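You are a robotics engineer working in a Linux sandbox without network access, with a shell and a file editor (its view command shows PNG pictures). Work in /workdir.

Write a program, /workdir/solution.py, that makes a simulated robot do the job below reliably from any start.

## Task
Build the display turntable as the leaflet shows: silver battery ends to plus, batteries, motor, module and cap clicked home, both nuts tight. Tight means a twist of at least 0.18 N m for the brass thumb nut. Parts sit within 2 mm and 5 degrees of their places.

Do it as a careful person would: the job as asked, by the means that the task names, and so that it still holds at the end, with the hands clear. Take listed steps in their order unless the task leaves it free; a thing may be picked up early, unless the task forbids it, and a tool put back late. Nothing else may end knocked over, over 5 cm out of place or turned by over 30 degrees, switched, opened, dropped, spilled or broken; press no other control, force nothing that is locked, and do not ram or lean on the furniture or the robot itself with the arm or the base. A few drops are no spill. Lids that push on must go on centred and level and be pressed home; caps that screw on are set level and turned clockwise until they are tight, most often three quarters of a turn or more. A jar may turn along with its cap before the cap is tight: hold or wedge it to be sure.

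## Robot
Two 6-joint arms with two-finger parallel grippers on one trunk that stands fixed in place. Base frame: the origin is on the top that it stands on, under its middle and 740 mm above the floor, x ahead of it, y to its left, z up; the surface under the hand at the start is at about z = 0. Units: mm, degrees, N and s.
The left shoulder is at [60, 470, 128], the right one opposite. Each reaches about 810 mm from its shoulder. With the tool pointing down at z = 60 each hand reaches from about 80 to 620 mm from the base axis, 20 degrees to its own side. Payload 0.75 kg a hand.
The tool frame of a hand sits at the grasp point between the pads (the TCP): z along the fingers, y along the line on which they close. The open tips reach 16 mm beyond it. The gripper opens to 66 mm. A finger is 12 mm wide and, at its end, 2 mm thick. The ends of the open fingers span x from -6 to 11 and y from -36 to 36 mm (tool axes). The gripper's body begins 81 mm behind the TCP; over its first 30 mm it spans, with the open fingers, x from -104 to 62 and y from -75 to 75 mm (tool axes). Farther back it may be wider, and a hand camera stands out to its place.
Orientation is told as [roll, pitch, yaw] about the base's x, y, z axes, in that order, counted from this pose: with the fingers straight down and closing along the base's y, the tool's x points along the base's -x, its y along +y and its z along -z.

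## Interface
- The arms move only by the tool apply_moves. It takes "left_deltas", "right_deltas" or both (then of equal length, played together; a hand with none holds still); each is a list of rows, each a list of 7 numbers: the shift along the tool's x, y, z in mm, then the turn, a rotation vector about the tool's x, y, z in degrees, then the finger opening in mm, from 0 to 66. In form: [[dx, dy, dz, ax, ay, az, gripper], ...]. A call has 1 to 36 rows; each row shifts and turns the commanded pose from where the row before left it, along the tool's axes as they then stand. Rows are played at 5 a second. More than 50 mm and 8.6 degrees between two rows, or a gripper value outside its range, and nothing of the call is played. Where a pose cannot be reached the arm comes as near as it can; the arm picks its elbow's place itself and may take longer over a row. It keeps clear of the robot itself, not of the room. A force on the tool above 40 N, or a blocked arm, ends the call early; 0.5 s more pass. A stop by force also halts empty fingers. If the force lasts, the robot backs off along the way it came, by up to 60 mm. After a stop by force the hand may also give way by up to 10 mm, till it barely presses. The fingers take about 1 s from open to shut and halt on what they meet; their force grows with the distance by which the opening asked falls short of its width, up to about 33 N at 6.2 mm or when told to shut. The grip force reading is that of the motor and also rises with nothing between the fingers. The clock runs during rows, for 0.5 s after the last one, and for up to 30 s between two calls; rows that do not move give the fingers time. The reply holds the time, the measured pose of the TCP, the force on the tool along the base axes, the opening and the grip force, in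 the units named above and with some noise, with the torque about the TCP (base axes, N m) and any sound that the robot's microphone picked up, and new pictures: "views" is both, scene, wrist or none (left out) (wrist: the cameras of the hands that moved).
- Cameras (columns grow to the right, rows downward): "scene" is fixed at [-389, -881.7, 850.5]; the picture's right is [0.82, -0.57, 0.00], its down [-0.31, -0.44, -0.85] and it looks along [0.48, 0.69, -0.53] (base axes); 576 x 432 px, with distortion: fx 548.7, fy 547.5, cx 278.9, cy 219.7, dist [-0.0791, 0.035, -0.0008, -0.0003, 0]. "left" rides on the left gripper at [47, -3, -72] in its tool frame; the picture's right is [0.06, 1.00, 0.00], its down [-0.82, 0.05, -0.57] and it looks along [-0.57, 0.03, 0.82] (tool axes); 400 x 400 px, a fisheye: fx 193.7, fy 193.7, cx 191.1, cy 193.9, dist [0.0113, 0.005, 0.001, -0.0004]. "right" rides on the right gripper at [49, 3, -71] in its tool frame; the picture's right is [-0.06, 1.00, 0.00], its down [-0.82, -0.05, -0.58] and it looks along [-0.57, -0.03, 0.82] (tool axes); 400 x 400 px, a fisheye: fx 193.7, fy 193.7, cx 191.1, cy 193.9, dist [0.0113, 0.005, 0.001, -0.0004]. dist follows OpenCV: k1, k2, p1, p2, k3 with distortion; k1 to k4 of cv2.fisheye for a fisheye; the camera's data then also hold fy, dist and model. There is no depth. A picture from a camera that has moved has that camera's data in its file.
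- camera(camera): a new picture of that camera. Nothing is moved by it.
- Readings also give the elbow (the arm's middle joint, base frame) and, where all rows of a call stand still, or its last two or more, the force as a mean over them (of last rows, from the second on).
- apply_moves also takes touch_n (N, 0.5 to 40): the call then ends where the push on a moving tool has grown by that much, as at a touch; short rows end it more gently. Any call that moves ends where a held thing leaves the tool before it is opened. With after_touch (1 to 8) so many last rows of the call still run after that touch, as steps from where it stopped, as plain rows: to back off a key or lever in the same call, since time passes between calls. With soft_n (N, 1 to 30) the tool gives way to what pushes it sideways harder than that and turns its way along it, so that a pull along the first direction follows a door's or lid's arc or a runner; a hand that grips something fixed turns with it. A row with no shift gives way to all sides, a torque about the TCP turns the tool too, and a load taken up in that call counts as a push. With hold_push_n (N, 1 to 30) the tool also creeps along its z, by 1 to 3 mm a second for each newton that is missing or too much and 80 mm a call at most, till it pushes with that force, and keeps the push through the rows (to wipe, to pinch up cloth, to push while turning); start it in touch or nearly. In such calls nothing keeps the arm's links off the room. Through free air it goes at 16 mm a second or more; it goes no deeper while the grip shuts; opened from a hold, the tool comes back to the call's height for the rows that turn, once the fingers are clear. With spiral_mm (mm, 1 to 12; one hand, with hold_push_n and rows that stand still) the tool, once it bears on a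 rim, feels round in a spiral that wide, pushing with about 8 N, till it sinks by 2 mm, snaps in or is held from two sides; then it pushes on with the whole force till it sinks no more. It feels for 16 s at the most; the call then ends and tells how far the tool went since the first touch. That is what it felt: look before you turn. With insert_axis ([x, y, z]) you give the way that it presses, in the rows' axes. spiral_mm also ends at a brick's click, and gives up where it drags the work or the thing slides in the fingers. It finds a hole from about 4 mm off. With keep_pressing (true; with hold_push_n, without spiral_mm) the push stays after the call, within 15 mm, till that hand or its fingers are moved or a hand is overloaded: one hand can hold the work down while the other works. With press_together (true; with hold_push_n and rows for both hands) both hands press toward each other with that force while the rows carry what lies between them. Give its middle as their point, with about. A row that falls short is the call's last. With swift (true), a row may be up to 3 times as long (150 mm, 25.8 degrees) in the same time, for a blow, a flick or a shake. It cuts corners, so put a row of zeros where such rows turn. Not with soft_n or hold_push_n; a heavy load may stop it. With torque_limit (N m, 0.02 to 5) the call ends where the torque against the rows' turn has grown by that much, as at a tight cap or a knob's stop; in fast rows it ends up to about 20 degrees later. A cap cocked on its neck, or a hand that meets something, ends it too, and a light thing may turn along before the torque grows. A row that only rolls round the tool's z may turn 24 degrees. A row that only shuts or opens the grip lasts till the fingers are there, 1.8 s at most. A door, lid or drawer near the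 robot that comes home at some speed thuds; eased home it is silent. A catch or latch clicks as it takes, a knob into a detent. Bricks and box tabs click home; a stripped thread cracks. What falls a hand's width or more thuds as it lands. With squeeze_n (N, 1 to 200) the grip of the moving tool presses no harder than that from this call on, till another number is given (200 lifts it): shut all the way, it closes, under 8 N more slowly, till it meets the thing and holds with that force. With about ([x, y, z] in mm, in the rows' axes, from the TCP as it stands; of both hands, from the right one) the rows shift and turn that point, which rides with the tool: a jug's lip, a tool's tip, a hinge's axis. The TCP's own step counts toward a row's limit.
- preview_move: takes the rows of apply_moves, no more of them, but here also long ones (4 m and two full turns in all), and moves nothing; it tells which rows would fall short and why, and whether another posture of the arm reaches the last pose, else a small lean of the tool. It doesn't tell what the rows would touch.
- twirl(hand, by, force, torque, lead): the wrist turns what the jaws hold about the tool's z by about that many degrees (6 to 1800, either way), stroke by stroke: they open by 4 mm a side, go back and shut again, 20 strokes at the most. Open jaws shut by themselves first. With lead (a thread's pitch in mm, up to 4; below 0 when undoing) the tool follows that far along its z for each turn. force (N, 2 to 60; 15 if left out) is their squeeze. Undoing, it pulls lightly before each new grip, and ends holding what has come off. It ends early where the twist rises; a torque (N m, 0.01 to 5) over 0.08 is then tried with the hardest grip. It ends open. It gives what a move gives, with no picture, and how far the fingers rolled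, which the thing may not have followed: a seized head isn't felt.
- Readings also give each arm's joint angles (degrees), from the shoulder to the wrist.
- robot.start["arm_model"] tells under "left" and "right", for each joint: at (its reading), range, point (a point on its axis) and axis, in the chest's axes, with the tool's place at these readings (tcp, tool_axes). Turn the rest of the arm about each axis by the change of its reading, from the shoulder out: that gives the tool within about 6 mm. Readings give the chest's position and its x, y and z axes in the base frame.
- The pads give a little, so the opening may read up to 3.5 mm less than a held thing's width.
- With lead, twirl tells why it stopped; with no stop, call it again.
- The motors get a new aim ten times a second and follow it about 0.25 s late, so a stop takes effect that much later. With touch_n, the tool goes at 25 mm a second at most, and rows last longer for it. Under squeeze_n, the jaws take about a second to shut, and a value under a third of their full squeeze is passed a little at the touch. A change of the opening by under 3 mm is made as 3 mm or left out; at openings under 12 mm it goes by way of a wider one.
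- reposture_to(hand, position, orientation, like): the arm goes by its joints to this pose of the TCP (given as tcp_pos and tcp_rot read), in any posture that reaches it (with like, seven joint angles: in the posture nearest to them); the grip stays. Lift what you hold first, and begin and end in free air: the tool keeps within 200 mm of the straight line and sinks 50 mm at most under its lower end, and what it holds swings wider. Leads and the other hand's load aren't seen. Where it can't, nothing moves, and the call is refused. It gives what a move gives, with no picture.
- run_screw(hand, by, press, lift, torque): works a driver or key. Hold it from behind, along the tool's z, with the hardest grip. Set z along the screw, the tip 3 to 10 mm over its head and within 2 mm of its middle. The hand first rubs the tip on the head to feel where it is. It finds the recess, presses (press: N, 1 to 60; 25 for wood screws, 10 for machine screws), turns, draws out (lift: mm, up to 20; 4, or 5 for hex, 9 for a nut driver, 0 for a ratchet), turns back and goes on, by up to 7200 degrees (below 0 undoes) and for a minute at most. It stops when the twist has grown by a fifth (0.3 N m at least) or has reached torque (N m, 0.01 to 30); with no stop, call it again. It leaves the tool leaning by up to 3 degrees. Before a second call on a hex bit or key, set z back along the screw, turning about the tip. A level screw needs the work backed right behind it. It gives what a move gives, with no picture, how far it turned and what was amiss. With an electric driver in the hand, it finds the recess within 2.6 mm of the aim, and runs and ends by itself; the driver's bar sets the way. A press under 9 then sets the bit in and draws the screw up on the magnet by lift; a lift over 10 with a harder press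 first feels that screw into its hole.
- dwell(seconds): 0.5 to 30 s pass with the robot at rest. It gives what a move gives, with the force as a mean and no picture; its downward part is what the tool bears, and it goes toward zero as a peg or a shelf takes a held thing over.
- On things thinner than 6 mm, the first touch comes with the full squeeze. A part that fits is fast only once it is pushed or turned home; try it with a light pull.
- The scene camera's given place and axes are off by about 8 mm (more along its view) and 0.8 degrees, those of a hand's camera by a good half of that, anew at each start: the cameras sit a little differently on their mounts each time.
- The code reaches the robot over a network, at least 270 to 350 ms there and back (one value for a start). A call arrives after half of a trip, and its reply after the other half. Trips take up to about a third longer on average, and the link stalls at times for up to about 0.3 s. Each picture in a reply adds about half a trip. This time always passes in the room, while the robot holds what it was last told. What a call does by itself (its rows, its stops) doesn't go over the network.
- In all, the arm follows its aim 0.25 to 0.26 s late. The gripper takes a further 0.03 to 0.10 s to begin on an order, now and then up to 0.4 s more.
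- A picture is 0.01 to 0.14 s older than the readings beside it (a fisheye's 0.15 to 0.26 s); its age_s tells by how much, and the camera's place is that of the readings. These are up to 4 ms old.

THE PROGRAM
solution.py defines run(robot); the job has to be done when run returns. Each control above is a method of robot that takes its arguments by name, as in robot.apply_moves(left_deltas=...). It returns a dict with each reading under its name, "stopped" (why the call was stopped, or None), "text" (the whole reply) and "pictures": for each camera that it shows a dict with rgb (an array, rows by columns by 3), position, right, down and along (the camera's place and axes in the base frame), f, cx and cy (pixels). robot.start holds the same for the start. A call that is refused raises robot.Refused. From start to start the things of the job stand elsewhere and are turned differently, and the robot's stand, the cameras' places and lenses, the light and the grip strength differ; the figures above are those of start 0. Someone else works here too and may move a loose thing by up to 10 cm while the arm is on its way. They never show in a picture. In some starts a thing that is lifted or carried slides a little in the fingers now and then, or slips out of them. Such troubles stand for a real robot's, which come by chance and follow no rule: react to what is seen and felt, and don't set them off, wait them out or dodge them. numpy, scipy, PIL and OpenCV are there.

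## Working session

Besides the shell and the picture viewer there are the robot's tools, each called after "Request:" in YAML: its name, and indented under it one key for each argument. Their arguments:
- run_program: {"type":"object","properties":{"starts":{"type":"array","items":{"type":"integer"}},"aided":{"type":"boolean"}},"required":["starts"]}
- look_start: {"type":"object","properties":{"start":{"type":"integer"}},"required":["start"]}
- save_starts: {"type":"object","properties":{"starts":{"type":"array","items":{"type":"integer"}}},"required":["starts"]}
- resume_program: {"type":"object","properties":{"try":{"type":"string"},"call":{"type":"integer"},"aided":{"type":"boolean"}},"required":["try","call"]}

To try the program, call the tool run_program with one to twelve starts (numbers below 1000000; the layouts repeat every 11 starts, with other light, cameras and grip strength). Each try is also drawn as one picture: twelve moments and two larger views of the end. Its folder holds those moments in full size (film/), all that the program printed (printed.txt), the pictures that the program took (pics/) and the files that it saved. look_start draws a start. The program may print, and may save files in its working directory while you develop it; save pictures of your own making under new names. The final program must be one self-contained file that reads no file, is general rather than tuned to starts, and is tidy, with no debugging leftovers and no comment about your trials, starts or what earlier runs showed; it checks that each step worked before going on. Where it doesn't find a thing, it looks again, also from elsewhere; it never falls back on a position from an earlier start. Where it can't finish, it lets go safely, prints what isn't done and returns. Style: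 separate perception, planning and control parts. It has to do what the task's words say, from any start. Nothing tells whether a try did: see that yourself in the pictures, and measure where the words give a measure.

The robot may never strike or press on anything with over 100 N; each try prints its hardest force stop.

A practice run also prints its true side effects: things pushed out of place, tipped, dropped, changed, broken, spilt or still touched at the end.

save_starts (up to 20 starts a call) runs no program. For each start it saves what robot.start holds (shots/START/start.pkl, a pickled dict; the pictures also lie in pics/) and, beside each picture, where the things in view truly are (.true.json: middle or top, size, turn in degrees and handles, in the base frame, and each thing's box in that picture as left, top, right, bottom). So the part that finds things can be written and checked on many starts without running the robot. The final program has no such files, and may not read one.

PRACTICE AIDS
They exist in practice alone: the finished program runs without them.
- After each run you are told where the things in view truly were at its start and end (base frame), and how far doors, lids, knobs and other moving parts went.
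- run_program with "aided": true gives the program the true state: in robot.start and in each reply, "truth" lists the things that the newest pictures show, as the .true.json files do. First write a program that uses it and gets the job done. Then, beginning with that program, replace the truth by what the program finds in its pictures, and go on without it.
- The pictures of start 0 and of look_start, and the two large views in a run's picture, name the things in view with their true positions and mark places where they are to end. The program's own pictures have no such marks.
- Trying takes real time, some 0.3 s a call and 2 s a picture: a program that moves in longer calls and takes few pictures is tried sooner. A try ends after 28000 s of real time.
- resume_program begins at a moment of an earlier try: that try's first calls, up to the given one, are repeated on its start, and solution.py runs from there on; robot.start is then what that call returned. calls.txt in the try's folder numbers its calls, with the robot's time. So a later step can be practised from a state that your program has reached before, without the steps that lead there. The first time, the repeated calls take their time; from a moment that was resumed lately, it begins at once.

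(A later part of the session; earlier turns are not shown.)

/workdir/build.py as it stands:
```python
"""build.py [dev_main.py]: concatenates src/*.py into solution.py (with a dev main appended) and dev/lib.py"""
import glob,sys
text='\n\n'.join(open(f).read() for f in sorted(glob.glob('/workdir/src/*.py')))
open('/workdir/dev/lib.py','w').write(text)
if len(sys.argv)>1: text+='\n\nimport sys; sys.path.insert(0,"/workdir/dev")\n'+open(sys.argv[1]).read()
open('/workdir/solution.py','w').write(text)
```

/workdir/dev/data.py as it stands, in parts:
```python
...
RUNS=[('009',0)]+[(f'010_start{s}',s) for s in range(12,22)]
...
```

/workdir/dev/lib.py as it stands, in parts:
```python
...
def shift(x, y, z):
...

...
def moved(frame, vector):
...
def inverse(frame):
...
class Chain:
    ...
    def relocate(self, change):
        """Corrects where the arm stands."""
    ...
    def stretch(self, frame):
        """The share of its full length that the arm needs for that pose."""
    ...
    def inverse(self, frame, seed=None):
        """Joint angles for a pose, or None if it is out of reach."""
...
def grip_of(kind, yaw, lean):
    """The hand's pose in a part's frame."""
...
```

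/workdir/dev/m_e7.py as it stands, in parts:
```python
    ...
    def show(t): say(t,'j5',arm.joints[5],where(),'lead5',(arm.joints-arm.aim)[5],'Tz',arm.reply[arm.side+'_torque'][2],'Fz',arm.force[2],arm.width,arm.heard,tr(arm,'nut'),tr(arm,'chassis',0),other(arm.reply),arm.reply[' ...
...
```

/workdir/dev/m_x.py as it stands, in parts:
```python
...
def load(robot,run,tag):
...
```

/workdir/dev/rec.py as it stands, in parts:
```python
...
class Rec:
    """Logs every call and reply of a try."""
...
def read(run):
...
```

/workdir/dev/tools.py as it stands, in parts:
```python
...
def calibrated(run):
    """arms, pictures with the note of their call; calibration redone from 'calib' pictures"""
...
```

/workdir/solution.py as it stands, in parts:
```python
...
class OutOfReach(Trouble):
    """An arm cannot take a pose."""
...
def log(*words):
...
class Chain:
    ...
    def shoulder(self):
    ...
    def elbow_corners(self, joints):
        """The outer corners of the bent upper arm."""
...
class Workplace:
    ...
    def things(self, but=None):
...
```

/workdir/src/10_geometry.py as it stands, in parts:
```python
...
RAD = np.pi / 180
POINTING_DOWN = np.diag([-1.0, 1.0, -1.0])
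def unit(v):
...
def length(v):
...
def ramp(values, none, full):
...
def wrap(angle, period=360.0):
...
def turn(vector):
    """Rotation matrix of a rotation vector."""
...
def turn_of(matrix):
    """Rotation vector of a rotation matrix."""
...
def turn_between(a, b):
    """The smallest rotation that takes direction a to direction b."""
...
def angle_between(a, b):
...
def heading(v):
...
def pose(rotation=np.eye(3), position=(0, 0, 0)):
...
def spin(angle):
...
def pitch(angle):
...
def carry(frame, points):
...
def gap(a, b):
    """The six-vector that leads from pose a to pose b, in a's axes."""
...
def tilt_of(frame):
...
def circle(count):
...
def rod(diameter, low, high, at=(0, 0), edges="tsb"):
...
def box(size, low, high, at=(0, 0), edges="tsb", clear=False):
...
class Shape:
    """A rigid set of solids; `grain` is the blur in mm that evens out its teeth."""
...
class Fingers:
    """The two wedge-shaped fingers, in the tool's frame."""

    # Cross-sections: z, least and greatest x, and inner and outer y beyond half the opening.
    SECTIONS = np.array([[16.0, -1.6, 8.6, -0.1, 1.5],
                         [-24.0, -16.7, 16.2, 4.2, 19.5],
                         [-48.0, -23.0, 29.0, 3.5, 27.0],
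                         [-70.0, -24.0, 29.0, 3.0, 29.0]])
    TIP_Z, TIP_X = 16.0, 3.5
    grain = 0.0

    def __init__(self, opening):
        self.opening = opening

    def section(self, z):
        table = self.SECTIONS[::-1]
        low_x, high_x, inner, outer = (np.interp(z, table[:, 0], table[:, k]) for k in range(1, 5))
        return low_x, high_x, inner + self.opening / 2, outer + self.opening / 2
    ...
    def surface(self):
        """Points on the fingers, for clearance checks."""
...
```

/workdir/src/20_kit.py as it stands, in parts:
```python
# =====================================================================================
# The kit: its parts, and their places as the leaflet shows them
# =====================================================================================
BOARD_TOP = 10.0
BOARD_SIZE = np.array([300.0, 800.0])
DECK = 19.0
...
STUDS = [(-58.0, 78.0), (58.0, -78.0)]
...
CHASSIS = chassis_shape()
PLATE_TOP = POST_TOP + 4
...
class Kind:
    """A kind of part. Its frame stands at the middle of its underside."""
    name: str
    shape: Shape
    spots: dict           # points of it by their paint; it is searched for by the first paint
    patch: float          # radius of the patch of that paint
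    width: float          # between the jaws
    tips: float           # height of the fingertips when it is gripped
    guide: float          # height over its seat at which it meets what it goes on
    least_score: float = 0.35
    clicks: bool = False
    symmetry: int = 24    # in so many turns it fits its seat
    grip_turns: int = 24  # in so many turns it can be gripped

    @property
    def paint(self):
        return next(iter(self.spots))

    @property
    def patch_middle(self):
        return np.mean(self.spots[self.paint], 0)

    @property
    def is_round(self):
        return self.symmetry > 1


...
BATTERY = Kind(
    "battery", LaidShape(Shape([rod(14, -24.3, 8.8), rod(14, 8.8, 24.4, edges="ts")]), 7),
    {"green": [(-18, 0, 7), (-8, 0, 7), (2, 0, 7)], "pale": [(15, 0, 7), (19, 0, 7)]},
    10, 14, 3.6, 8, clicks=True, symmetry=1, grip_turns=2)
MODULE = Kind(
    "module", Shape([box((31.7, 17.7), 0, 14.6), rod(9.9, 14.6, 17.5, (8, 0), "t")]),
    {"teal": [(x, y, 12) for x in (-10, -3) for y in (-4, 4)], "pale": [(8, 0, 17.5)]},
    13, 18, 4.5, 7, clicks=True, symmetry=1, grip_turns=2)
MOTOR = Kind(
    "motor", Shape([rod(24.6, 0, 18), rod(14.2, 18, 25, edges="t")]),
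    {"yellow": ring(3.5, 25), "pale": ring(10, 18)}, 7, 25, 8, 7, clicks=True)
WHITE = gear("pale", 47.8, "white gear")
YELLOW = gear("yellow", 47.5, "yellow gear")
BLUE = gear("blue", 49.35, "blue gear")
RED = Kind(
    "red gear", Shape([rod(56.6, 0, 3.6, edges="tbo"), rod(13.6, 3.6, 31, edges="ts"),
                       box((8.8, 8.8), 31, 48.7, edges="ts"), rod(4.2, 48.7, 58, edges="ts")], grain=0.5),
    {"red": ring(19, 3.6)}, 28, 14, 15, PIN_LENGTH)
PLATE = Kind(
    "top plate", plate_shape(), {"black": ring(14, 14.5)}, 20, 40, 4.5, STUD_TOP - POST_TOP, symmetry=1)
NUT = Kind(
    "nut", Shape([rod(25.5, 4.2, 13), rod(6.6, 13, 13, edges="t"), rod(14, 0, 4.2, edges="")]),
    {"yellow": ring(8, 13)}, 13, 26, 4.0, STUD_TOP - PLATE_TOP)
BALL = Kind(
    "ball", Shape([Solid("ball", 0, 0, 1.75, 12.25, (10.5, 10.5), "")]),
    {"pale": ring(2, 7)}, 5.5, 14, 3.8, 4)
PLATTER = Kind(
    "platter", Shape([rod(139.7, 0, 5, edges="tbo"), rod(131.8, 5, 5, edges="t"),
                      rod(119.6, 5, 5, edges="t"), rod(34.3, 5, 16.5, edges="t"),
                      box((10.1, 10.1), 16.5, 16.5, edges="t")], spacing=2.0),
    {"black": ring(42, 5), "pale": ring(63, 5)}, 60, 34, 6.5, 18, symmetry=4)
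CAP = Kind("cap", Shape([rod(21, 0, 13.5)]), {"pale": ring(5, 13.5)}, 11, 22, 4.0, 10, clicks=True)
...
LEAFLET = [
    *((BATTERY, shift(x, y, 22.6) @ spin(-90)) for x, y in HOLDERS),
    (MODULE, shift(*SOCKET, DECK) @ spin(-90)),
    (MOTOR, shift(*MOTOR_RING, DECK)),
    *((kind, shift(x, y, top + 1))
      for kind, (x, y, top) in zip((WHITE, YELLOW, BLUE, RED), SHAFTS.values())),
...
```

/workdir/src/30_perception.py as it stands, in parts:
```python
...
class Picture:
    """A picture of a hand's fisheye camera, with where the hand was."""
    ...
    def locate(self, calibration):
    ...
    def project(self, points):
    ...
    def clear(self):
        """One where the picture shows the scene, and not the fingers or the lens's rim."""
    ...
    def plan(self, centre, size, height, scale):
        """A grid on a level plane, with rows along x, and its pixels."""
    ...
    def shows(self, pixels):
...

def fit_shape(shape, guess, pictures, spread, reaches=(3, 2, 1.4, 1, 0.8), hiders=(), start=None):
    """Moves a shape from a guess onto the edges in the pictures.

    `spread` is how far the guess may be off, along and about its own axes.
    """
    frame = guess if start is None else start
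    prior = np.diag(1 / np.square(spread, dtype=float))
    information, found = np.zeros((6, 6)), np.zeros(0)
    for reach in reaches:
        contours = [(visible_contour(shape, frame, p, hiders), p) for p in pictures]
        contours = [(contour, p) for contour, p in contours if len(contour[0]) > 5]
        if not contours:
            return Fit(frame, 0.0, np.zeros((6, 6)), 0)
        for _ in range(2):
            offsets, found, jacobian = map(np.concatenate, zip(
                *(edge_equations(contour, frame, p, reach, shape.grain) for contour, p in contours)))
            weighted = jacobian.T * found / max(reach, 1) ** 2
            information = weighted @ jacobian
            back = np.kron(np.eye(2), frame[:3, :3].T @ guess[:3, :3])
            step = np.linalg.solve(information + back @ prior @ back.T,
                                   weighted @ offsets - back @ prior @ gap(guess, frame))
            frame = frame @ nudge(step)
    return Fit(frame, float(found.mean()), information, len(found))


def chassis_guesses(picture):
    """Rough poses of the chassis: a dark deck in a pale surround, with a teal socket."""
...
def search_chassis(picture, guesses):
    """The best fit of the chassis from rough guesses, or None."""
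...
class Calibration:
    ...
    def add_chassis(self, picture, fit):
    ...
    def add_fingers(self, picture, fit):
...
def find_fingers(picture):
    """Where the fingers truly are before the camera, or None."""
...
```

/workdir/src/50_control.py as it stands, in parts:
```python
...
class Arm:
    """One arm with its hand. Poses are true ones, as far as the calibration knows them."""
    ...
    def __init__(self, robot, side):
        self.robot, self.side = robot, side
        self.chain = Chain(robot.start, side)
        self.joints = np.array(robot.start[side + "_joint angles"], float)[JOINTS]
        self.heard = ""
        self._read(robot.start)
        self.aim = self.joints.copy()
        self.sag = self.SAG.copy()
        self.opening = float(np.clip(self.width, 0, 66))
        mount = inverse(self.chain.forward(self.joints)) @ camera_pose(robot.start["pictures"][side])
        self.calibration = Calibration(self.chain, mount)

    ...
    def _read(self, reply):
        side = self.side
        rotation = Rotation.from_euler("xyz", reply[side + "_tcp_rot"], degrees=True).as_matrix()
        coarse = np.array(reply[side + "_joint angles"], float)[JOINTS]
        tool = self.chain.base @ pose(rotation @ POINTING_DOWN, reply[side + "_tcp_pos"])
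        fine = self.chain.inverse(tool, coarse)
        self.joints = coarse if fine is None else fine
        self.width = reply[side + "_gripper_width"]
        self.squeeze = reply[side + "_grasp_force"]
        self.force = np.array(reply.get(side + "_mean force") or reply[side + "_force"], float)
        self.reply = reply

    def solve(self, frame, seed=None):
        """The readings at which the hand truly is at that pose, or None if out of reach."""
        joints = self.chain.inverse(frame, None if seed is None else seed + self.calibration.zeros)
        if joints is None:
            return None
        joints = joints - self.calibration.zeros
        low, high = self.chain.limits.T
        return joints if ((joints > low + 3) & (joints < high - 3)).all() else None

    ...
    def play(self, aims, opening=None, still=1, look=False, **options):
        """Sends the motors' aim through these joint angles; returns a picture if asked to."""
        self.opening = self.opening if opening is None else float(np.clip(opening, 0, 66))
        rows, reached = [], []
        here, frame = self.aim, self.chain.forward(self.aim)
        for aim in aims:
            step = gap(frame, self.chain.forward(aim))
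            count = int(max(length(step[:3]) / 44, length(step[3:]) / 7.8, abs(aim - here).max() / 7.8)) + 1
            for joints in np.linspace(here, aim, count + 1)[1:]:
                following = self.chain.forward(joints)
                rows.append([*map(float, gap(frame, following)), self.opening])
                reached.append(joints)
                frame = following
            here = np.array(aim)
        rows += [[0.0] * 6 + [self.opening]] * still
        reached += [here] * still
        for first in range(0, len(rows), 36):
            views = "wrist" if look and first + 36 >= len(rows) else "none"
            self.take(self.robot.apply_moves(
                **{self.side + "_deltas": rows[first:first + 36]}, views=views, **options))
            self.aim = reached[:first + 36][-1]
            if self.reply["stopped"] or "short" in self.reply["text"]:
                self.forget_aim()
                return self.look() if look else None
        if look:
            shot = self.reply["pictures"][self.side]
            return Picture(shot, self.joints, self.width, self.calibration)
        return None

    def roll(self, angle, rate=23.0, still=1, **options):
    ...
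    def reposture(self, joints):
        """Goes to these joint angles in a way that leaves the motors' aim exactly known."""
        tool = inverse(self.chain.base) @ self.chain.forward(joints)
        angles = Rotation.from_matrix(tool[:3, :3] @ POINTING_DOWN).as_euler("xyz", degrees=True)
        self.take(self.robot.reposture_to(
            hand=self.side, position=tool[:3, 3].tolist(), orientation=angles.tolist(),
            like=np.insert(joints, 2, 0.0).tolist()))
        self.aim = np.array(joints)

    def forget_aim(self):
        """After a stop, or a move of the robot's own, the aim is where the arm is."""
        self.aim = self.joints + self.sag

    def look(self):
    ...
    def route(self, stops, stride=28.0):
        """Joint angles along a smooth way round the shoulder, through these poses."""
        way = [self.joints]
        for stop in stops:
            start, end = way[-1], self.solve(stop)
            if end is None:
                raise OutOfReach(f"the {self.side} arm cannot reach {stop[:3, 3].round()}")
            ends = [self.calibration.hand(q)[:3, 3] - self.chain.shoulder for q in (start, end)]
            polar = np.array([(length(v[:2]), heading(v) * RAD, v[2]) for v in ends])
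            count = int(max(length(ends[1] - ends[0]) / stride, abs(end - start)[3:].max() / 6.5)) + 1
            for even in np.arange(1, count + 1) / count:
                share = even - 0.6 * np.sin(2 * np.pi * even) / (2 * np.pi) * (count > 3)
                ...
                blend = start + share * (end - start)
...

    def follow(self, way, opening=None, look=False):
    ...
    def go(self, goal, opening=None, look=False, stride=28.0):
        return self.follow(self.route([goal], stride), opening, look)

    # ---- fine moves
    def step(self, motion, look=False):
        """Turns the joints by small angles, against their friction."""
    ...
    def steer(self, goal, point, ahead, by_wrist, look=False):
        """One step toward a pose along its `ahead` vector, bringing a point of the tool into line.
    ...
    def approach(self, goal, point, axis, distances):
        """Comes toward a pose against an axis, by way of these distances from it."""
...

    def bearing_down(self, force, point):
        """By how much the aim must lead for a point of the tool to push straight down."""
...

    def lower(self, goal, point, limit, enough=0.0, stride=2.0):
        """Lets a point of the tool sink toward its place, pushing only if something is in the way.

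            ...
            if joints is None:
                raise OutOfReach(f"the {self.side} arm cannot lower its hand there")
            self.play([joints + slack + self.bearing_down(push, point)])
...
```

View /workdir/start0/pics/000_scene.png

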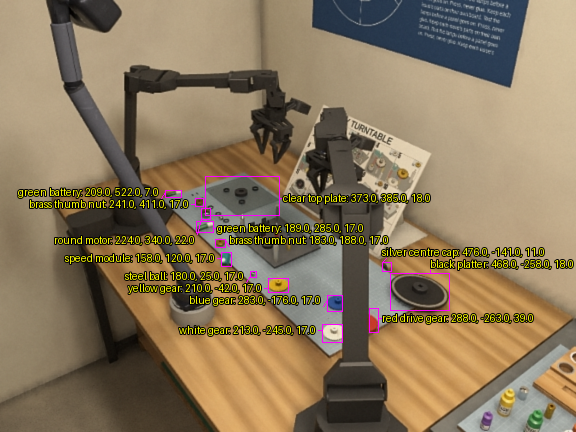

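```bash
cd /workdir; ls runs shots; cat dev/t36.py dev/t37.py; python3 - <<'E'
import json
for s in range(11,22):
    try: T=json.load(open(f'/workdir/shots/{s}/pics/000_scene.true.json'))['things']
    except Exception as e: print(s,e); continue
    if s==11 or s==12: print(T[0])
    print(s%11, '; '.join(f"{t['name'][:14]} {t['centre'][0]:.0f},{t['centre'][1]:.0f}" for t in T if t['centre'][1]>-545))
E
```

```text
runs:
002_start1
003_start0
004_start0
005_start0
006_start3
007_start0
008_start3
009_start0
010_start12
010_start13
010_start14
010_start15
010_start16
010_start17
010_start18
010_start19
010_start20
010_start21
011_start15
012_start15
013_start15
014_start15
015_start15
016_start17
017_start17
018_start17
019_start17
020_start17
021_start12
021_start15
022_start12
022_start15
023_start12
023_start15
024_start17
025_start17
026_start17
027_start17
028_start17

shots:
0
1
10
11
12
13
14
15
16
17
18
19
2
3
4
5
6
7
8
9
from data import *
import collections,sys
LOG=[]
lib.log=lambda *a:LOG.append(a)
want=collections.Counter(k for k,_ in LEAFLET)
res=[]
def judge(T,tag,s):
    for _,k,b,sc,fr in LOG:
        m=[t for t in T if t['kind'] is k and length(np.subtract(fr[:3,3],t['centre'])[:2])<15]
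        yield dict(tag=tag,s=s,kind=k.name,ok=bool(m),id=tuple(m[0]['centre']) if m else None,score=sc,im=label(draw(b.picture,[(k.shape,fr)],5,size=150,pad=12),f'{"T" if m else "F"} {k.name[:5]} {sc:.2f} {b.strength:.2f}'),pose=fr,truth={a:b for a,b in m[0].items() if a!='kind'} if m else None,mid=carry(fr,(k.shape.skin.max(0)+k.shape.skin.min(0))/2))
    LOG.clear()
for run,s in RUNS[1+int(sys.argv[1])::2]:
    arms,P,T,C=dataset(run,s); w=Workplace(C); LOG.clear()
    S=[p for p in P if p.tag=='survey']
    F=take_stock(w,S,want); res+=[x for x in judge(T,'survey',s) if any(g.pose is x['pose'] for g in F)]; uncache(S)
    for t in T:
        Q=[p for p in P if p.tag=='part' and length(np.subtract(p.thing['centre'],t['centre']))<6]
        if len(Q)<3: continue
        Q=[Q[0],Q[2]]; near={u['kind']:want[u['kind']] for u in T if length(np.subtract(u['centre'],t['centre']))<170}
        t0=time.time(); w.loose=F; G=take_stock(w,Q,near,np.array(t['centre'],float))
        r=list(judge(T,'close',s))
        r=[x for x in r if any(g.pose is x['pose'] for g in G)]
        for x in r: x['target']=x['id']==tuple(t['centre']); x['time']=time.time()-t0
        if not any(x['target'] for x in r): print(s,'no sighting',t['name'],t['centre'],t['tilt'])
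        res+=r; uncache(Q)
pickle.dump(res,open(f'ims{sys.argv[1]}.pkl','wb'))
from data import *
R=pickle.load(open('ims0.pkl','rb'))+pickle.load(open('ims1.pkl','rb')); show=[]
for tag in('survey','close'):
    for k in WORDS.values():
        best={}
        for r in R:
            if r['tag']==tag and r['kind']==k.name and r['ok'] and r.get('target',True) and r['score']>best.get((r['s'],r['id']),{'score':-1})['score']: best[r['s'],r['id']]=r
        G=sorted(best.values(),key=lambda r:r['score']); B=sorted((r for r in R if r['tag']==tag and r['kind']==k.name and not r['ok']),key=lambda r:-r['score'])
        print(tag,k.name,len(G),np.array([g['score'] for g in G[:5]]),'bad',np.array([g['score'] for g in B[:5]]),[(g['s'],(g['mid']-g['truth']['centre']).round().tolist(),round(tilt_of(g['pose'])),g['truth']['tilt']) for g in G if tag=='close' and (abs(g['mid'][2]-g['truth']['centre'][2])>2.5 or (k not in(BALL,BATTERY) and abs(tilt_of(g['pose'])-g['truth']['tilt'])>3) or (not k.is_round and abs(wrap(heading(g['pose'][:3,0])-g['truth']['yaw']))>5))])
        show+=[g['im'] for g in G[:3] if g['score']<0.53]+[g['im'] for g in B[:5] if g['score']>0.35]
print(np.mean([r['time'] for r in R if 'time' in r]))
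sheet(show[:50],10)
{'name': 'white gear', 'centre': [213.0, -245.0, 17.0], 'size': [46.0, 46.0, 14.0], 'yaw': -90.0, 'tilt': 0, 'foot_top_z': [10.0, 24.0], 'box': [312, 361, 325, 387]}
0 white gear 213,-245; yellow gear 210,-42; blue gear 283,-176; red drive gear 288,-263; clear top plat 373,385; steel ball 249,297; steel ball 262,229; steel ball 180,25; black platter 468,-258; green battery 209,522; green battery 189,285; brass thumb nu 241,411; brass thumb nu 183,188; round motor 224,340; speed module 158,120; silver centre  476,-141
{'name': 'white gear', 'centre': [517.0, -288.0, 16.0], 'size': [46.0, 46.0, 14.0], 'yaw': 86.0, 'tilt': 23, 'foot_top_z': [-1.0, 32.0], 'box': [436, 181, 445, 192]}
1 white gear 517,-288; yellow gear 225,-63; blue gear 228,-137; red drive gear 382,-257; clear top plat 423,385; steel ball 202,93; steel ball 246,240; steel ball 238,303; black platter 418,-115; green battery 308,249; green battery 203,197; brass thumb nu 257,140; brass thumb nu 288,-100; round motor 247,410; speed module 241,18; silver centre  319,-154
2 white gear 272,-208; yellow gear 217,-131; blue gear 443,-332; red drive gear 358,-348; clear top plat 423,285; steel ball 302,315; steel ball 247,137; black platter 418,-215; green battery 248,458; green battery 255,355; brass thumb nu 206,75; brass thumb nu 205,-209; round motor 286,229; speed module 383,417; silver centre  501,-401; turntable chas 363,10
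3 white gear 213,-395; yellow gear 207,-180; blue gear 235,-311; red drive gear 477,-430; clear top plat 433,306; steel ball 433,192; steel ball 203,112; steel ball 401,193; black platter 368,-265; green battery 229,351; green battery 191,273; brass thumb nu 308,148; brass thumb nu 273,104; round motor 222,172; speed module 174,72; silver centre  332,-388
4 white gear 349,-186; yellow gear 168,-155; blue gear 226,-228; red drive gear 317,-301; clear top plat 373,335; steel ball 267,452; steel ball 163,95; steel ball 239,294; black platter 451,-330; green battery 164,203; green battery 134,153; brass thumb nu 242,185; brass thumb nu 187,-8; round motor 188,346; speed module 212,467; silver centre  450,-198
5 white gear 243,-73; yellow gear 208,-146; blue gear 337,-271; red drive gear 351,-141; clear top plat 460,339; steel ball 260,63; steel ball 314,145; steel ball 346,161; black platter 505,-367; green battery 280,284; green battery 214,396; brass thumb nu 237,263; brass thumb nu 214,159; round motor 250,100; speed module 279,422; silver centre  265,-400
6 white gear 205,-433; yellow gear 234,-191; blue gear 213,-310; red drive gear 342,-391; clear top plat 373,235; steel ball 278,359; steel ball 168,334; steel ball 152,-33; black platter 368,-265; green battery 209,267; green battery 225,334; brass thumb nu 305,97; brass thumb nu 200,-119; round motor 185,88; speed module 179,174; silver centre  457,-413
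7 white gear 270,-298; yellow gear 224,-137; blue gear 257,-219; red drive gear 401,-243; clear top plat 493,419; steel ball 252,285; steel ball 220,277; steel ball 240,30; black platter 418,-115; green battery 304,552; green battery 309,425; brass thumb nu 220,323; brass thumb nu 278,-47; round motor 219,453; speed module 361,249; silver centre  496,-242
8 white gear 286,-273; yellow gear 202,-33; blue gear 508,-254; red drive gear 382,-266; clear top plat 496,440; steel ball 235,426; steel ball 113,144; steel ball 206,240; black platter 347,-72; green battery 325,249; green battery 251,567; brass thumb nu 217,186; brass thumb nu 285,370; round motor 258,259; speed module 228,315; silver centre  271,-208
20 [Errno 2] No such file or directory: '/workdir/shots/20/pics/000_scene.true.json'
21 [Errno 2] No such file or directory: '/workdir/shots/21/pics/000_scene.true.json'
```

```bash
cd /workdir; sed -n 1,88p dev/m_collect.py; ls runs/028_start17 runs/024_start17; head -c 1500 runs/028_start17/*.txt | head -80
```

```text
from rec import Rec
import json, glob, time
np.set_printoptions(precision=2,suppress=True,linewidth=200)
def down(position, yaw=0.0, lean=(0,0,0)):
    return pose(turn(np.array(lean,float)) @ turn(Z*yaw) @ POINTING_DOWN, position)
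def aim_at(point, local, yaw, lean=(0,0,0)):
    f=down((0,0,0),yaw,lean); f[:3,3]=np.array(point,float)-f[:3,:3]@np.array(local,float); return f
def bearing(arm,p): return heading(np.array(p,float)-arm.chain.shoulder)
def outward(arm,p,angle):
    d=unit(np.r_[(np.array(p,float)-arm.chain.shoulder)[:2],0]); return np.cross(d,Z)*angle
BODY=np.array([(x,y,z) for x in(-104,-60,-20,20,70) for y in(-75,-35,0,35,75) for z in(-70,-111,-160)],float)
def clear(f,ch):
    P=carry(f,np.vstack([Fingers(66).surface(),BODY]))
    L=carry(inverse(ch),P)
    leaf=(abs(L[:,1])<225)&(L[:,0]>150+0.5*L[:,2])&(L[:,2]<300)
    return not leaf.any() and CHASSIS.distance(L).min()>14 and P[:,2].min()>22 and np.hypot(P[:,0],P[:,1]).min()>60
def reach(arm,point,local,yaw,lean=(0,0,0),ch=None):
    for a in (0,8,16,24):
        f=aim_at(point,local,yaw,np.array(lean)+outward(arm,point,a))
        q=arm.solve(f)
        if q is not None and arm.chain.stretch(f)<0.97 and abs(q[5])<170 and (ch is None or clear(f,ch)): return f
def park(arm):
    s=1 if arm.side=='left' else -1
    arm.go(down((270,s*420,220),0),66)
def calibrate(robot,arm):
    c=arm.calibration
    p=Picture(robot.start['pictures'][arm.side],arm.joints0,66,c)
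    f=find_fingers(p); c.add_fingers(p,f); c.solve()
    s=1 if arm.side=='left' else -1
    for spot in ((340,s*60),(340,s*160),(340,-s*20)):
        p=arm.go(reach(arm,(*spot,10),(35,0,200),bearing(arm,(*spot,0))*0.5),look=True)
        f=search_chassis(p,chassis_guesses(p))
        if f: break
    c.add_chassis(p,f); c.solve()
    for yaw,d,lean in ((0,150,(0,0,0)),(70,140,(0,0,0)),(140,140,(0,0,0)),(-70,140,(0,0,0)),(-140,140,(0,0,0)),(0,130,(20*s,0,0)),(0,130,(-20*s,0,0)),(30,170,(0,14,0)),(-30,120,(0,-24,0))):
        centre=c.chassis[:3,3]+(0,0,16)
        g=reach(arm,centre,(35,0,d),bearing(arm,centre)+yaw,lean,c.chassis)
        if g is None: print('no reach');continue
        p=arm.go(g,look=True); robot.note('calib',side=arm.side)
        f=search_chassis(p,[c.chassis]) or search_chassis(p,chassis_guesses(p))
        if f is None: print('no fit'); continue
        e=gap(c.chassis,f.pose); c.add_chassis(p,f); c.solve()
        pass
    print(c.values)
def run(robot):
    robot=Rec(robot); t0=time.time()
    arms={s:Arm(robot,s) for s in('left','right')}
    for a in arms.values(): a.joints0=a.joints.copy()
    park(arms['right'])
    things={}
    def gather(reply):
        for t in reply.get('truth') or []: things[(t['name'],tuple(t['centre']))]=t
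    gather(robot.start)
    done=set()
    for side,arm in arms.items():
        s=1 if side=='left' else -1
        calibrate(robot,arm); ch=arm.calibration.chassis
        cx=ch[0,3]; spots=[(cx-130,0),(cx-130,170),(cx-130,340),(cx-110,510),(cx+80,480),(cx+80,320),(cx+80,160)] if s>0 else [(cx-130,0),(cx-130,170),(cx-130,340),(cx+90,380),(cx+90,200)]
        for x,y in spots:
            pt=(x,s*y,10); g=reach(arm,pt,(40,0,160),bearing(arm,pt)*0.3,ch=ch)
            if g is None: print('skip',pt); continue
            arm.go(g,look=True); robot.note('survey',side=side); gather(arm.reply)
        for key,t in sorted(things.items(),key=lambda kv:kv[0][1][1]*s):
            c=np.array(t['centre'],float)
            if key in done or not any(w in t['name'] for w in('gear','ball','battery','nut','motor','module','cap','plate','platter')) or c[1]<-520 or (side=='left' and c[1]<0) or (side=='right' and c[1]>=0): continue
            if any(k[0]==key[0] and length(np.subtract(k[1],key[1]))<6 for k in done): continue
            top=t['foot_top_z'][1]; big=max(t['size'])>100
            b=bearing(arm,c); n=0
            views=[((0,0,75),0,(0,0,0)),((0,0,42),0,(0,0,0)),((10,0,55),80,(0,0,0)),((10,0,55),-80,(0,0,0)),((-10,0,50),0,outward(arm,c,22))]
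            if big: views=[((30,0,130),0,(0,0,0)),((30,0,100),80,(0,0,0)),((30,0,100),-80,(0,0,0)),((10,0,45),0,(0,0,0)),((0,0,80),0,outward(arm,c,25))]
            first=True; last=0
            for local,yaw,lean in views:
                g=reach(arm,(c[0],c[1],top),local,b+yaw,lean,ch)
                if g is None: continue
                P=carry(g,Fingers(66).surface())
                if any(o is not t and 'red' in o['name'] and ((np.hypot(*(P[:,:2]-o['centre'][:2]).T)<35)&(P[:,2]<85)).any() for o in things.values()): continue
                if first or abs(yaw)+abs(last)>0:
                    near=np.abs(carry(inverse(ch),c)[:2]-0).tolist()
                    if first or (near[0]<160 and near[1]<180) or any('red' in o['name'] and length(c[:2]-o['centre'][:2])<110 for o in things.values()):
                        if not first: arm.go(moved(arm.hand,Z*max(0,125-arm.hand[2,3])))
                        arm.go(moved(g,Z*max(0,130-g[2,3])))
                    first=False
                last=yaw
                arm.go(g,look=True); robot.note('part',side=side,thing=t); n+=1
                if arm.reply['stopped'] or 'short' in arm.reply['text']: print(arm.reply['text'])
            if n: done.add(key); arm.go(moved(arm.hand,Z*max(0,135-arm.hand[2,3])))
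        park(arm)
    print('wall',time.time()-t0,'sim',arm.reply['time_s'])
runs/024_start17:
calls.txt
film
film.png
log.pkl
out.txt
pics
printed.txt
solution.py
state_0.pkl
state_1.pkl
state_2.pkl
state_3.pkl
state_4.pkl
state_5.pkl
state_6.pkl
state_7.pkl
state_8.pkl
state_9.pkl
state_nut.pkl
state_snug.pkl

runs/028_start17:
calls.txt
film
film.png
log.pkl
out.txt
pics
printed.txt
solution.py
state_10.pkl
state_nut.pkl
state_snug.pkl
==> runs/028_start17/calls.txt <==
1 2.7 s reposture_to
2 4.5 s reposture_to
3 9.1 s apply_moves
4 14.5 s apply_moves
5 19.9 s apply_moves
6 25.3 s apply_moves
7 34.2 s apply_moves
8 37.3 s apply_moves
9 42.6 s apply_moves
10 50.7 s apply_moves
11 54.7 s apply_moves
12 58.2 s apply_moves
13 64.0 s apply_moves
14 69.1 s apply_moves
15 73.8 s apply_moves
16 77.3 s apply_moves
17 82.2 s apply_moves
18 87.2 s apply_moves
19 95.9 s apply_moves
20 99.0 s apply_moves
21 104.0 s apply_moves
22 111.4 s apply_moves
23 114.4 s apply_moves
24 118.7 s apply_moves
25 127.2 s apply_moves
26 128.9 s apply_moves
27 130.5 s apply_moves
28 132.0 s apply_moves
29 133.5 s apply_moves
30 135.0 s apply_moves
31 136.6 s apply_moves
32 137.8 s apply_moves
33 139.6 s apply_moves
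34 140.8 s apply_moves
35 142.8 s apply_moves
36 151.1 s apply_moves
37 153.1 s apply_moves
38 154.6 s apply_moves
39 156.0 s apply_moves
40 157.5 s apply_moves
41 158.9 s apply_moves
42 160.4 s apply_moves
43 161.9 s apply_moves
44 163.2 s apply_moves
45 164.4 s apply_moves
46 165.7 s apply_moves
47 167.0 s apply_moves
48 168.3 s apply_moves
49 169.5 s apply_moves
50 170.8 s apply_moves
51 172.0 s apply_moves
52 173.3 s apply_moves
53 174.7 s apply_moves
54 176.5 s apply_moves
55 178.8 s apply_moves
56 180.3 s apply_moves
57 186.9 s apply_moves
58 188.6 s apply_moves
59 190.0 s apply_moves
60 191.5 s apply_moves
61 193.0 s apply_moves
62 194.4 s apply_moves
63 195.6 s apply_moves
64 197.4 s apply_moves
65 198.6 s apply_moves
66 200.7 s apply_moves
67 207.6 s a
==> runs/028_start17/out.txt <==
shut j5 150.24 [-0.12 -0.52  3.9 ] lead5 -0.01 Tz 0.01 Fz 7.00 24.40  [([255.0, 38.0, 84.0], 44.0)] [([313.0, -40.0, 47.0], -90.0)] [] 740.80
  turn j5 -149.48 [ 0.08 -0.15  2.93] lead5 0.27 Tz 0.08 Fz -1.30 24.40  [([255.0, 38.0, 83.0], 103.0)] [([313.0, -40.0, 47.0], -90.0)] [] 745.90
shut j5 149.83 [-0.45 -0.6   4.28] lead5 -0.00 Tz -0.02 Fz 5.10 24.40  [([255.0, 38.0, 83.0], 103.0)] [([313.0, -40.0, 47.0], -90.0)] [] 756.90
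  turn j5 -149.63 [ 0.4  -0.32  3.53] lead5 0.53 Tz 0.10 Fz -0.20 24.40  [([255.0, 38.0, 82.0], 163.0)] [([313.0, -40.0, 47.0], -90.0)] [] 763.20
shut j5 149.18 [-0.25 -1.15  4.29] lead5 -0.05 Tz 0.06 Fz 6.50 24.40  [([255.0, 38.0, 82.0], 163.0)] [([313.0, -40.0, 47.0], -90.0)] [] 774.10
  turn j5 -150.21 [ 0.79 -0.41  3.42] lead5 0.56 Tz 0.13 Fz 1.70 24.40  [([255.0, 38.0, 81.0], -137.0)] [([313.0, -40.0, 47.0], -90.0)] [] 778.00
shut j5 149.72 [0.05 1.04 0.55] lead5 0.01 Tz 0.04 Fz 4.00 24.40  [([255.0, 38.0, 81.0], -137.0)] [([313.0, -40.0, 47.0], -90.0)] [] 788.90
  turn j5 -150.13 [-0.81  0.5  -0.06] lead5 0.15 Tz 0.06 Fz 2.10 24.40  [([255.0, 38.0, 80.0], -78.0)] [([313.0, -40.0, 47.0], -90.0)] [] 797.50
shut j5 149.36 [-0.26 -0.76  2.26] lead5 0.00 Tz -0.08 Fz 1.30 24.40  [([255.0, 38.0, 80.0], -78.0)] [([313.0, -40.0, 47.0], -90.0)] [] 808.80
  turn j5 -150.34 [ 0.51 -0.34  1.61] lead5 0.30 Tz 0.15 Fz 2.20 24.10  [([255.0, 38.0, 79.0], -18.0)] [([313.0, -40.0, 47.0], -90.0)] [] 817.00
shut j5 149.34 [-0.26 -0.56  1.56] lead5 -0.01 Tz 0.06 Fz 4.
```

```bash
cd /workdir/dev; cat > t40.py <<'E'
from data import *
for run,s in RUNS[1:]:
    arms,P=calibrated(run); 
    L,R=arms['left'],arms['right']
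    R.chain.relocate(L.calibration.chassis@inverse(R.calibration.chassis))
    C=L.calibration.chassis; out=[]
    for st in STUDS:
        for a in (L,R):
            h=C@shift(*st,PLATE_TOP+6)@grip_of(NUT,0,0)
            out.append((a.chain.stretch(h),a.chain.stretch(moved(h,20*Z))))
    print(s%11,C[:2,3],np.array(out).round(3).tolist())
print(L.chain.limits)
E
python3 t40.py
```

```text
1 [358.03 112.75] [[0.671, 0.685], [1.188, 1.196], [0.971, 0.981], [1.052, 1.061]]
2 [357.38   7.23] [[0.8, 0.812], [1.047, 1.057], [1.106, 1.115], [0.937, 0.948]]
3 [314.48 -41.94] [[0.835, 0.847], [0.933, 0.943], [1.138, 1.146], [0.816, 0.828]]
4 [325.13  66.89] [[0.697, 0.71], [1.085, 1.094], [0.998, 1.008], [0.946, 0.956]]
5 [358.81   2.9 ] [[0.807, 0.819], [1.051, 1.06], [1.113, 1.122], [0.944, 0.955]]
6 [331.28 -33.73] [[0.836, 0.848], [0.94, 0.95], [1.139, 1.148], [0.827, 0.839]]
7 [357.52 106.9 ] [[0.677, 0.691], [1.199, 1.208], [0.978, 0.988], [1.071, 1.08]]
8 [356.62 110.62] [[0.671, 0.686], [1.196, 1.204], [0.972, 0.982], [1.058, 1.067]]
9 [379.59 122.1 ] [[0.682, 0.696], [1.2, 1.208], [0.982, 0.992], [1.065, 1.074]]
10 [310.3  -40.92] [[0.831, 0.843], [0.94, 0.95], [1.133, 1.142], [0.821, 0.833]]
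[[-175.  175.]
 [-104.   70.]
 [   2.  178.]
 [-175.  175.]
 [-105.  126.]
 [-175.  175.]]
```

```bash
cd /workdir; cp -r src /workdir/dev/src_ctx4; git mv 2>/dev/null; mv src/45_finding.py src/35_finding.py
cat > src/00_head.py <<'E'
"""Builds the display turntable.

The file has five parts: geometry, the kit and its workplace, perception, planning and control.
"""

import itertools
from dataclasses import dataclass
from functools import cached_property, lru_cache

import cv2
import numpy as np
from scipy.spatial.transform import Rotation


class Trouble(Exception):
    """A step did not work out."""


class Stopped(Trouble):
    """The robot ended a move early."""
E
cat > src/25_workplace.py <<'E'
MAT = Shape([box(BOARD_SIZE, 0, BOARD_TOP)])
LEAFLET_STAND = Shape([box((100, 440), -60, 330, (50, 0))])
STAND_PLACE = shift(170, 0, 0) @ pitch(31)  # from the mat's middle
WALL = 640.0                                # to the left of the mat's middle
MAST = Shape([rod(90, 0, 600)])
FEET = [((0, 0), 55), ((60, 470), 108), ((60, -470), 108)]
GROUND_DOUBT = 2.5


@dataclass(eq=False)
class Part:
    kind: Kind
    pose: np.ndarray
    score: float = 1.0

    @property
    def position(self):
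        return self.pose[:3, 3]

    @property
    def middle(self):
        return carry(self.pose, self.kind.patch_middle)

    def overlaps(self, other):
        return length((self.middle - other.middle)[:2]) < max(self.kind.patch, other.kind.patch, 9) + 3


class Workplace:
    """Where everything is, as last seen."""

    def __init__(self, chassis):
        self.chassis = self.mat = chassis
        self.loose, self.built = [], []

    def move_chassis(self, chassis):
        for part in self.built:
            part.pose = chassis @ inverse(self.chassis) @ part.pose
        self.chassis = chassis

    def note(self, parts):
        """Takes in new sightings, in place of what was thought to lie there."""
        self.loose = [old for old in self.loose if not any(map(old.overlaps, parts))] + parts

    def forget(self, part):
        self.loose = [other for other in self.loose if other is not part]

    def needed(self, kind):
        """How many parts of a kind are still to be fitted."""
        return sum(k is kind for k, _ in LEAFLET) - sum(part.kind is kind for part in self.built)

    def candidates(self, kind):
        """The best sightings of a kind, as many as are needed."""
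        parts = [part for part in self.loose if part.kind is kind]
        return sorted(parts, key=lambda part: -part.score)[:self.needed(kind)]

    def floor(self, points):
        on_mat = (abs(carry(inverse(self.mat), points)[..., :2]) < BOARD_SIZE / 2).all(-1)
        return BOARD_TOP * on_mat

    def from_wall(self, points):
        return WALL - carry(inverse(self.mat), points)[..., 1]

    def could_lie_at(self, point):
        """Whether a point is on the open bench, off the leaflet and the robot's own feet."""
        x, y, _ = carry(inverse(self.mat), point)
        on_bench = 40 < point[0] and x < 330 and -560 < y < WALL - 15
        on_leaflet = x > 162 and abs(y) < 228
        return on_bench and not on_leaflet and all(length(point[:2] - at) > radius for at, radius in FEET)

    def assembly(self):
        return [(CHASSIS, self.chassis)] + [(part.kind.shape, part.pose) for part in self.built]

    def furniture(self):
        return [(LEAFLET_STAND, self.mat @ STAND_PLACE), (MAST, np.eye(4))]

    def room(self, points, but=None):
        """How far each point is from the nearest thing, up to 40 mm."""
        distance = np.minimum(self.from_wall(points), 40.0)
        loose = [(part.kind.shape, part.pose) for part in self.loose if part is not but]
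        for shape, frame in self.assembly() + self.furniture() + loose:
            local = carry(inverse(frame), points)
            near = ((local > shape.skin.min(0) - 40) & (local < shape.skin.max(0) + 40)).all(1)
            if near.any():
                distance[near] = np.minimum(distance[near], shape.distance(local[near]))
        return distance

    def distance(self, points, but=None):
        """How far each point is from the nearest thing or the ground."""
        local = carry(inverse(self.mat), points) + GROUND_DOUBT * Z
        return np.minimum(self.room(points, but), np.minimum(local[:, 2], MAT.distance(local)))
E
python3 - <<'E'
import re
p='/workdir/src/30_perception.py'; s=open(p).read()
s=s.replace('''def fit_shape(shape, guess, pictures, spread, reaches=(3, 2, 1.4, 1, 0.8), hiders=(), start=None):
    """Moves a shape from a guess onto the edges in the pictures.

    `spread` is how far the guess may be off, along and about its own axes.
    """
    frame = guess if start is None else start
    prior = np.diag(1 / np.square(spread, dtype=float))
''','''def fit_shape(shape, guess, pictures, spread, reaches=(3, 2, 1.4, 1, 0.8), hiders=(), start=None,
              pivot=None):
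    """Moves a shape from a guess onto the edges in the pictures.

    `spread` is how far the guess may be off, along and about its own axes or those of a pivot.
    """
    frame = guess if start is None else start
    offset = np.eye(4) if pivot is None else inverse(pivot) @ guess
    to_pivot = np.kron(np.eye(2), offset[:3, :3])
    to_pivot[:3, 3:] = np.cross(offset[:3, 3], offset[:3, :3].T).T * RAD
    prior = to_pivot.T / np.square(spread, dtype=float) @ to_pivot
''')
open(p,'w').write(s)
p='/workdir/src/20_kit.py'; s=open(p).read()
s=s.replace('''    @property
    def is_round(self):
        return self.symmetry > 1
''','''    @property
    def is_round(self):
        return self.symmetry > 1

    @property
    def radius(self):
        return np.linalg.norm(self.shape.skin[:, :2], axis=1).max()

    @property
    def height(self):
        return self.shape.skin[:, 2].max()
''')
s=s.replace("# The kit: its parts, and their places as the leaflet shows them","# The kit: its parts, their places as the leaflet shows them, and the workplace")
s+='''SQUARE_SHAFT = Shape(RED.shape.solids[2:])
'''
open(p,'w').write(s)
p='/workdir/src/10_geometry.py'; s=open(p).read()
s=s.replace('''    TIP_Z, TIP_X = 16.0, 3.5
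''','''    TIP_Z = 16.0
    PAD = np.array([1.5, 0.0, 12.0])  # the point between them that takes a part's middle
''')
open(p,'w').write(s)
E
cat > src/35_finding.py <<'E'
# Large parts first, since they explain what would pass for small ones; look-alikes together.
SEARCH_ORDER = [(PLATTER,), (RED,), (BLUE,), (PLATE,), (WHITE,), (BATTERY,), (MODULE,),
                (YELLOW, NUT, MOTOR), (CAP, BALL)]
CLOSE_RANGE = 115.0


@dataclass
class Blob:
    """A patch of paint in a picture."""
    picture: Picture
    point: np.ndarray
    strength: float

    def at_height(self, height):
        eye = self.picture.eye
        return eye + (self.point - eye) * (height - eye[2]) / (self.point[2] - eye[2])

    def shows_any(self, things):
        """Whether the line of sight to the blob meets one of these things."""
        line = self.at_height(np.arange(-4.0, self.picture.eye[2], 2)[:, None])
        return any(shape.distance(carry(inverse(frame), line)).min() < 3 for shape, frame in things)


def find_blobs(picture, kind, height=16.0):
    """Patches of the paint and the size that a kind of part has."""
    above = picture.eye[2] - height
    scale = max(above / 170, kind.patch / 9)
    points, pixels = picture.plan(picture.eye, [2.6 * above] * 2, height, scale)
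    paint = picture.paint(kind.paint, pixels) * picture.shows(pixels)
    radius = kind.patch / scale
    inner = cv2.GaussianBlur(np.float32(paint), (0, 0), 0.5 * radius)
    around = [cv2.warpAffine(inner, np.c_[np.eye(2), 1.8 * radius * way[:2]], inner.shape[::-1])
              for way in circle(8)]
    strength = inner - np.max([a + b for a, b in zip(around[:4], around[4:])], 0) / 2
    peaks = (inner == cv2.dilate(inner, np.ones((2 * int(radius) + 1,) * 2))) & (strength > 0.25)
    return [Blob(picture, point, float(value)) for point, value in zip(points[peaks], strength[peaks])]


def likeness(kind, frame, picture):
    """How well the picture shows a kind's paints where they would be: up to 1."""
    value = 1.0
    for paint, points in kind.spots.items():
        pixels = picture.project(carry(frame, points))[None]
        shown = picture.shows(pixels)
        share = picture.paint(paint, pixels)[shown].mean() if shown.any() else 0.25
        value *= 0.4 + 0.6 * min(share / 0.65, 1)
    return value


def doubt(kind, across, along, tilt, yaw):
    """The spread for a fit of a kind of part; turns that do not show get none."""
    return (across, across, along, 0.01 if kind in (BATTERY, BALL) else tilt,
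            0.01 if kind is BALL else tilt, 0.01 if kind.symmetry == 24 else yaw)


def rest_poses(workplace, kind, blob, tumbled):
    """Poses in which a part may lie if that blob is its patch, each with how unsure it is.

    A part stands upright, leans on the mat's edge or, if it has tumbled, lies on its side.
    """
    patch = kind.patch_middle
    yaws = [0] if kind.is_round else range(0, 360, 24)

    def resting(rotation, floor):
        lowest = (kind.shape.skin @ rotation[2]).min() if rotation[2, 2] < 1 else 0
        return pose(rotation, blob.at_height(floor - lowest + rotation[2] @ patch) - rotation @ patch)

    local = carry(inverse(workplace.mat), blob.point)[:2]
    beyond = abs(local) - BOARD_SIZE / 2
    floors = [floor for floor, sign in ((BOARD_TOP, 1), (0.0, -1)) if sign * beyond.max() < 14]
    if tumbled:
        return [(resting(turn(Z * yaw) @ turn(Y * 90), floor), (4, 4, 4, 10, 1, 0.01))
                for floor in floors for yaw in range(0, 360, 30)]
    poses = [(resting(turn(Z * yaw), floor), doubt(kind, 4, 1.5, 0.3, 12))
             for floor in floors for yaw in yaws]
    for axis in (0, 1):
        if -10 < beyond[axis] < kind.radius + 10 and beyond[1 - axis] < kind.radius and kind is not BALL:
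            hinge = np.cross(Z, workplace.mat[:3, axis] * np.sign(local[axis]))
            steepest = min(np.arcsin(min(BOARD_TOP / (0.85 * kind.radius), 1)) / RAD, 52)
            for tilt in np.arange(steepest, 0.4 * steepest, -13):
                poses += [(resting(turn(hinge * tilt) @ turn(Z * yaw), 0.0), doubt(kind, 4, 2, 7, 12))
                          for yaw in yaws]
    return poses


def recognise(workplace, kind, blob, pictures, tumbled=False):
    """The part of that kind whose pose best explains a blob."""
    poses = rest_poses(workplace, kind, blob, tumbled)
    looks = [likeness(kind, guess, blob.picture) for guess, _ in poses]
    pixel = length(blob.point - blob.picture.eye) / blob.picture.focal[0]
    reaches = np.clip(np.array([4, 3, 2, 1.4, 1, 0.8]) * np.clip(kind.patch / 12 / pixel, 0.4, 1.6), 0.8, 7)
    parts = []
    for (guess, spread), look in zip(poses, looks):
        if look > max(looks) - 0.25 or kind.is_round:
            fit = fit_shape(kind.shape, guess, pictures, spread, reaches)
            score = fit.score * max(likeness(kind, fit.pose, picture) for picture in pictures)
            score *= ramp(blob.strength, -0.1, 0.55) * (1 if tilt_of(guess) < 1 else 0.93)
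            parts.append(Part(kind, fit.pose, score))
    return max(parts, key=lambda part: part.score)


def sight(workplace, kind, pictures, known, spot):
    """Parts of one kind that pictures seem to show, apart from the known things."""
    blobs = [blob for picture in pictures for blob in find_blobs(picture, kind)
             if workplace.could_lie_at(blob.point)
             and (spot is None or length((blob.point - spot)[:2]) < CLOSE_RANGE)]
    blobs.sort(key=lambda blob: -blob.strength / length(blob.point - blob.picture.eye))
    tried, parts = [], []
    for blob in blobs:
        again = sum(length(blob.point - point) < kind.patch + 6 for point in tried)
        if again < 2 and len(tried) < (20 if kind is BALL else 10) and not blob.shows_any(known):
            tried.append(blob.point)
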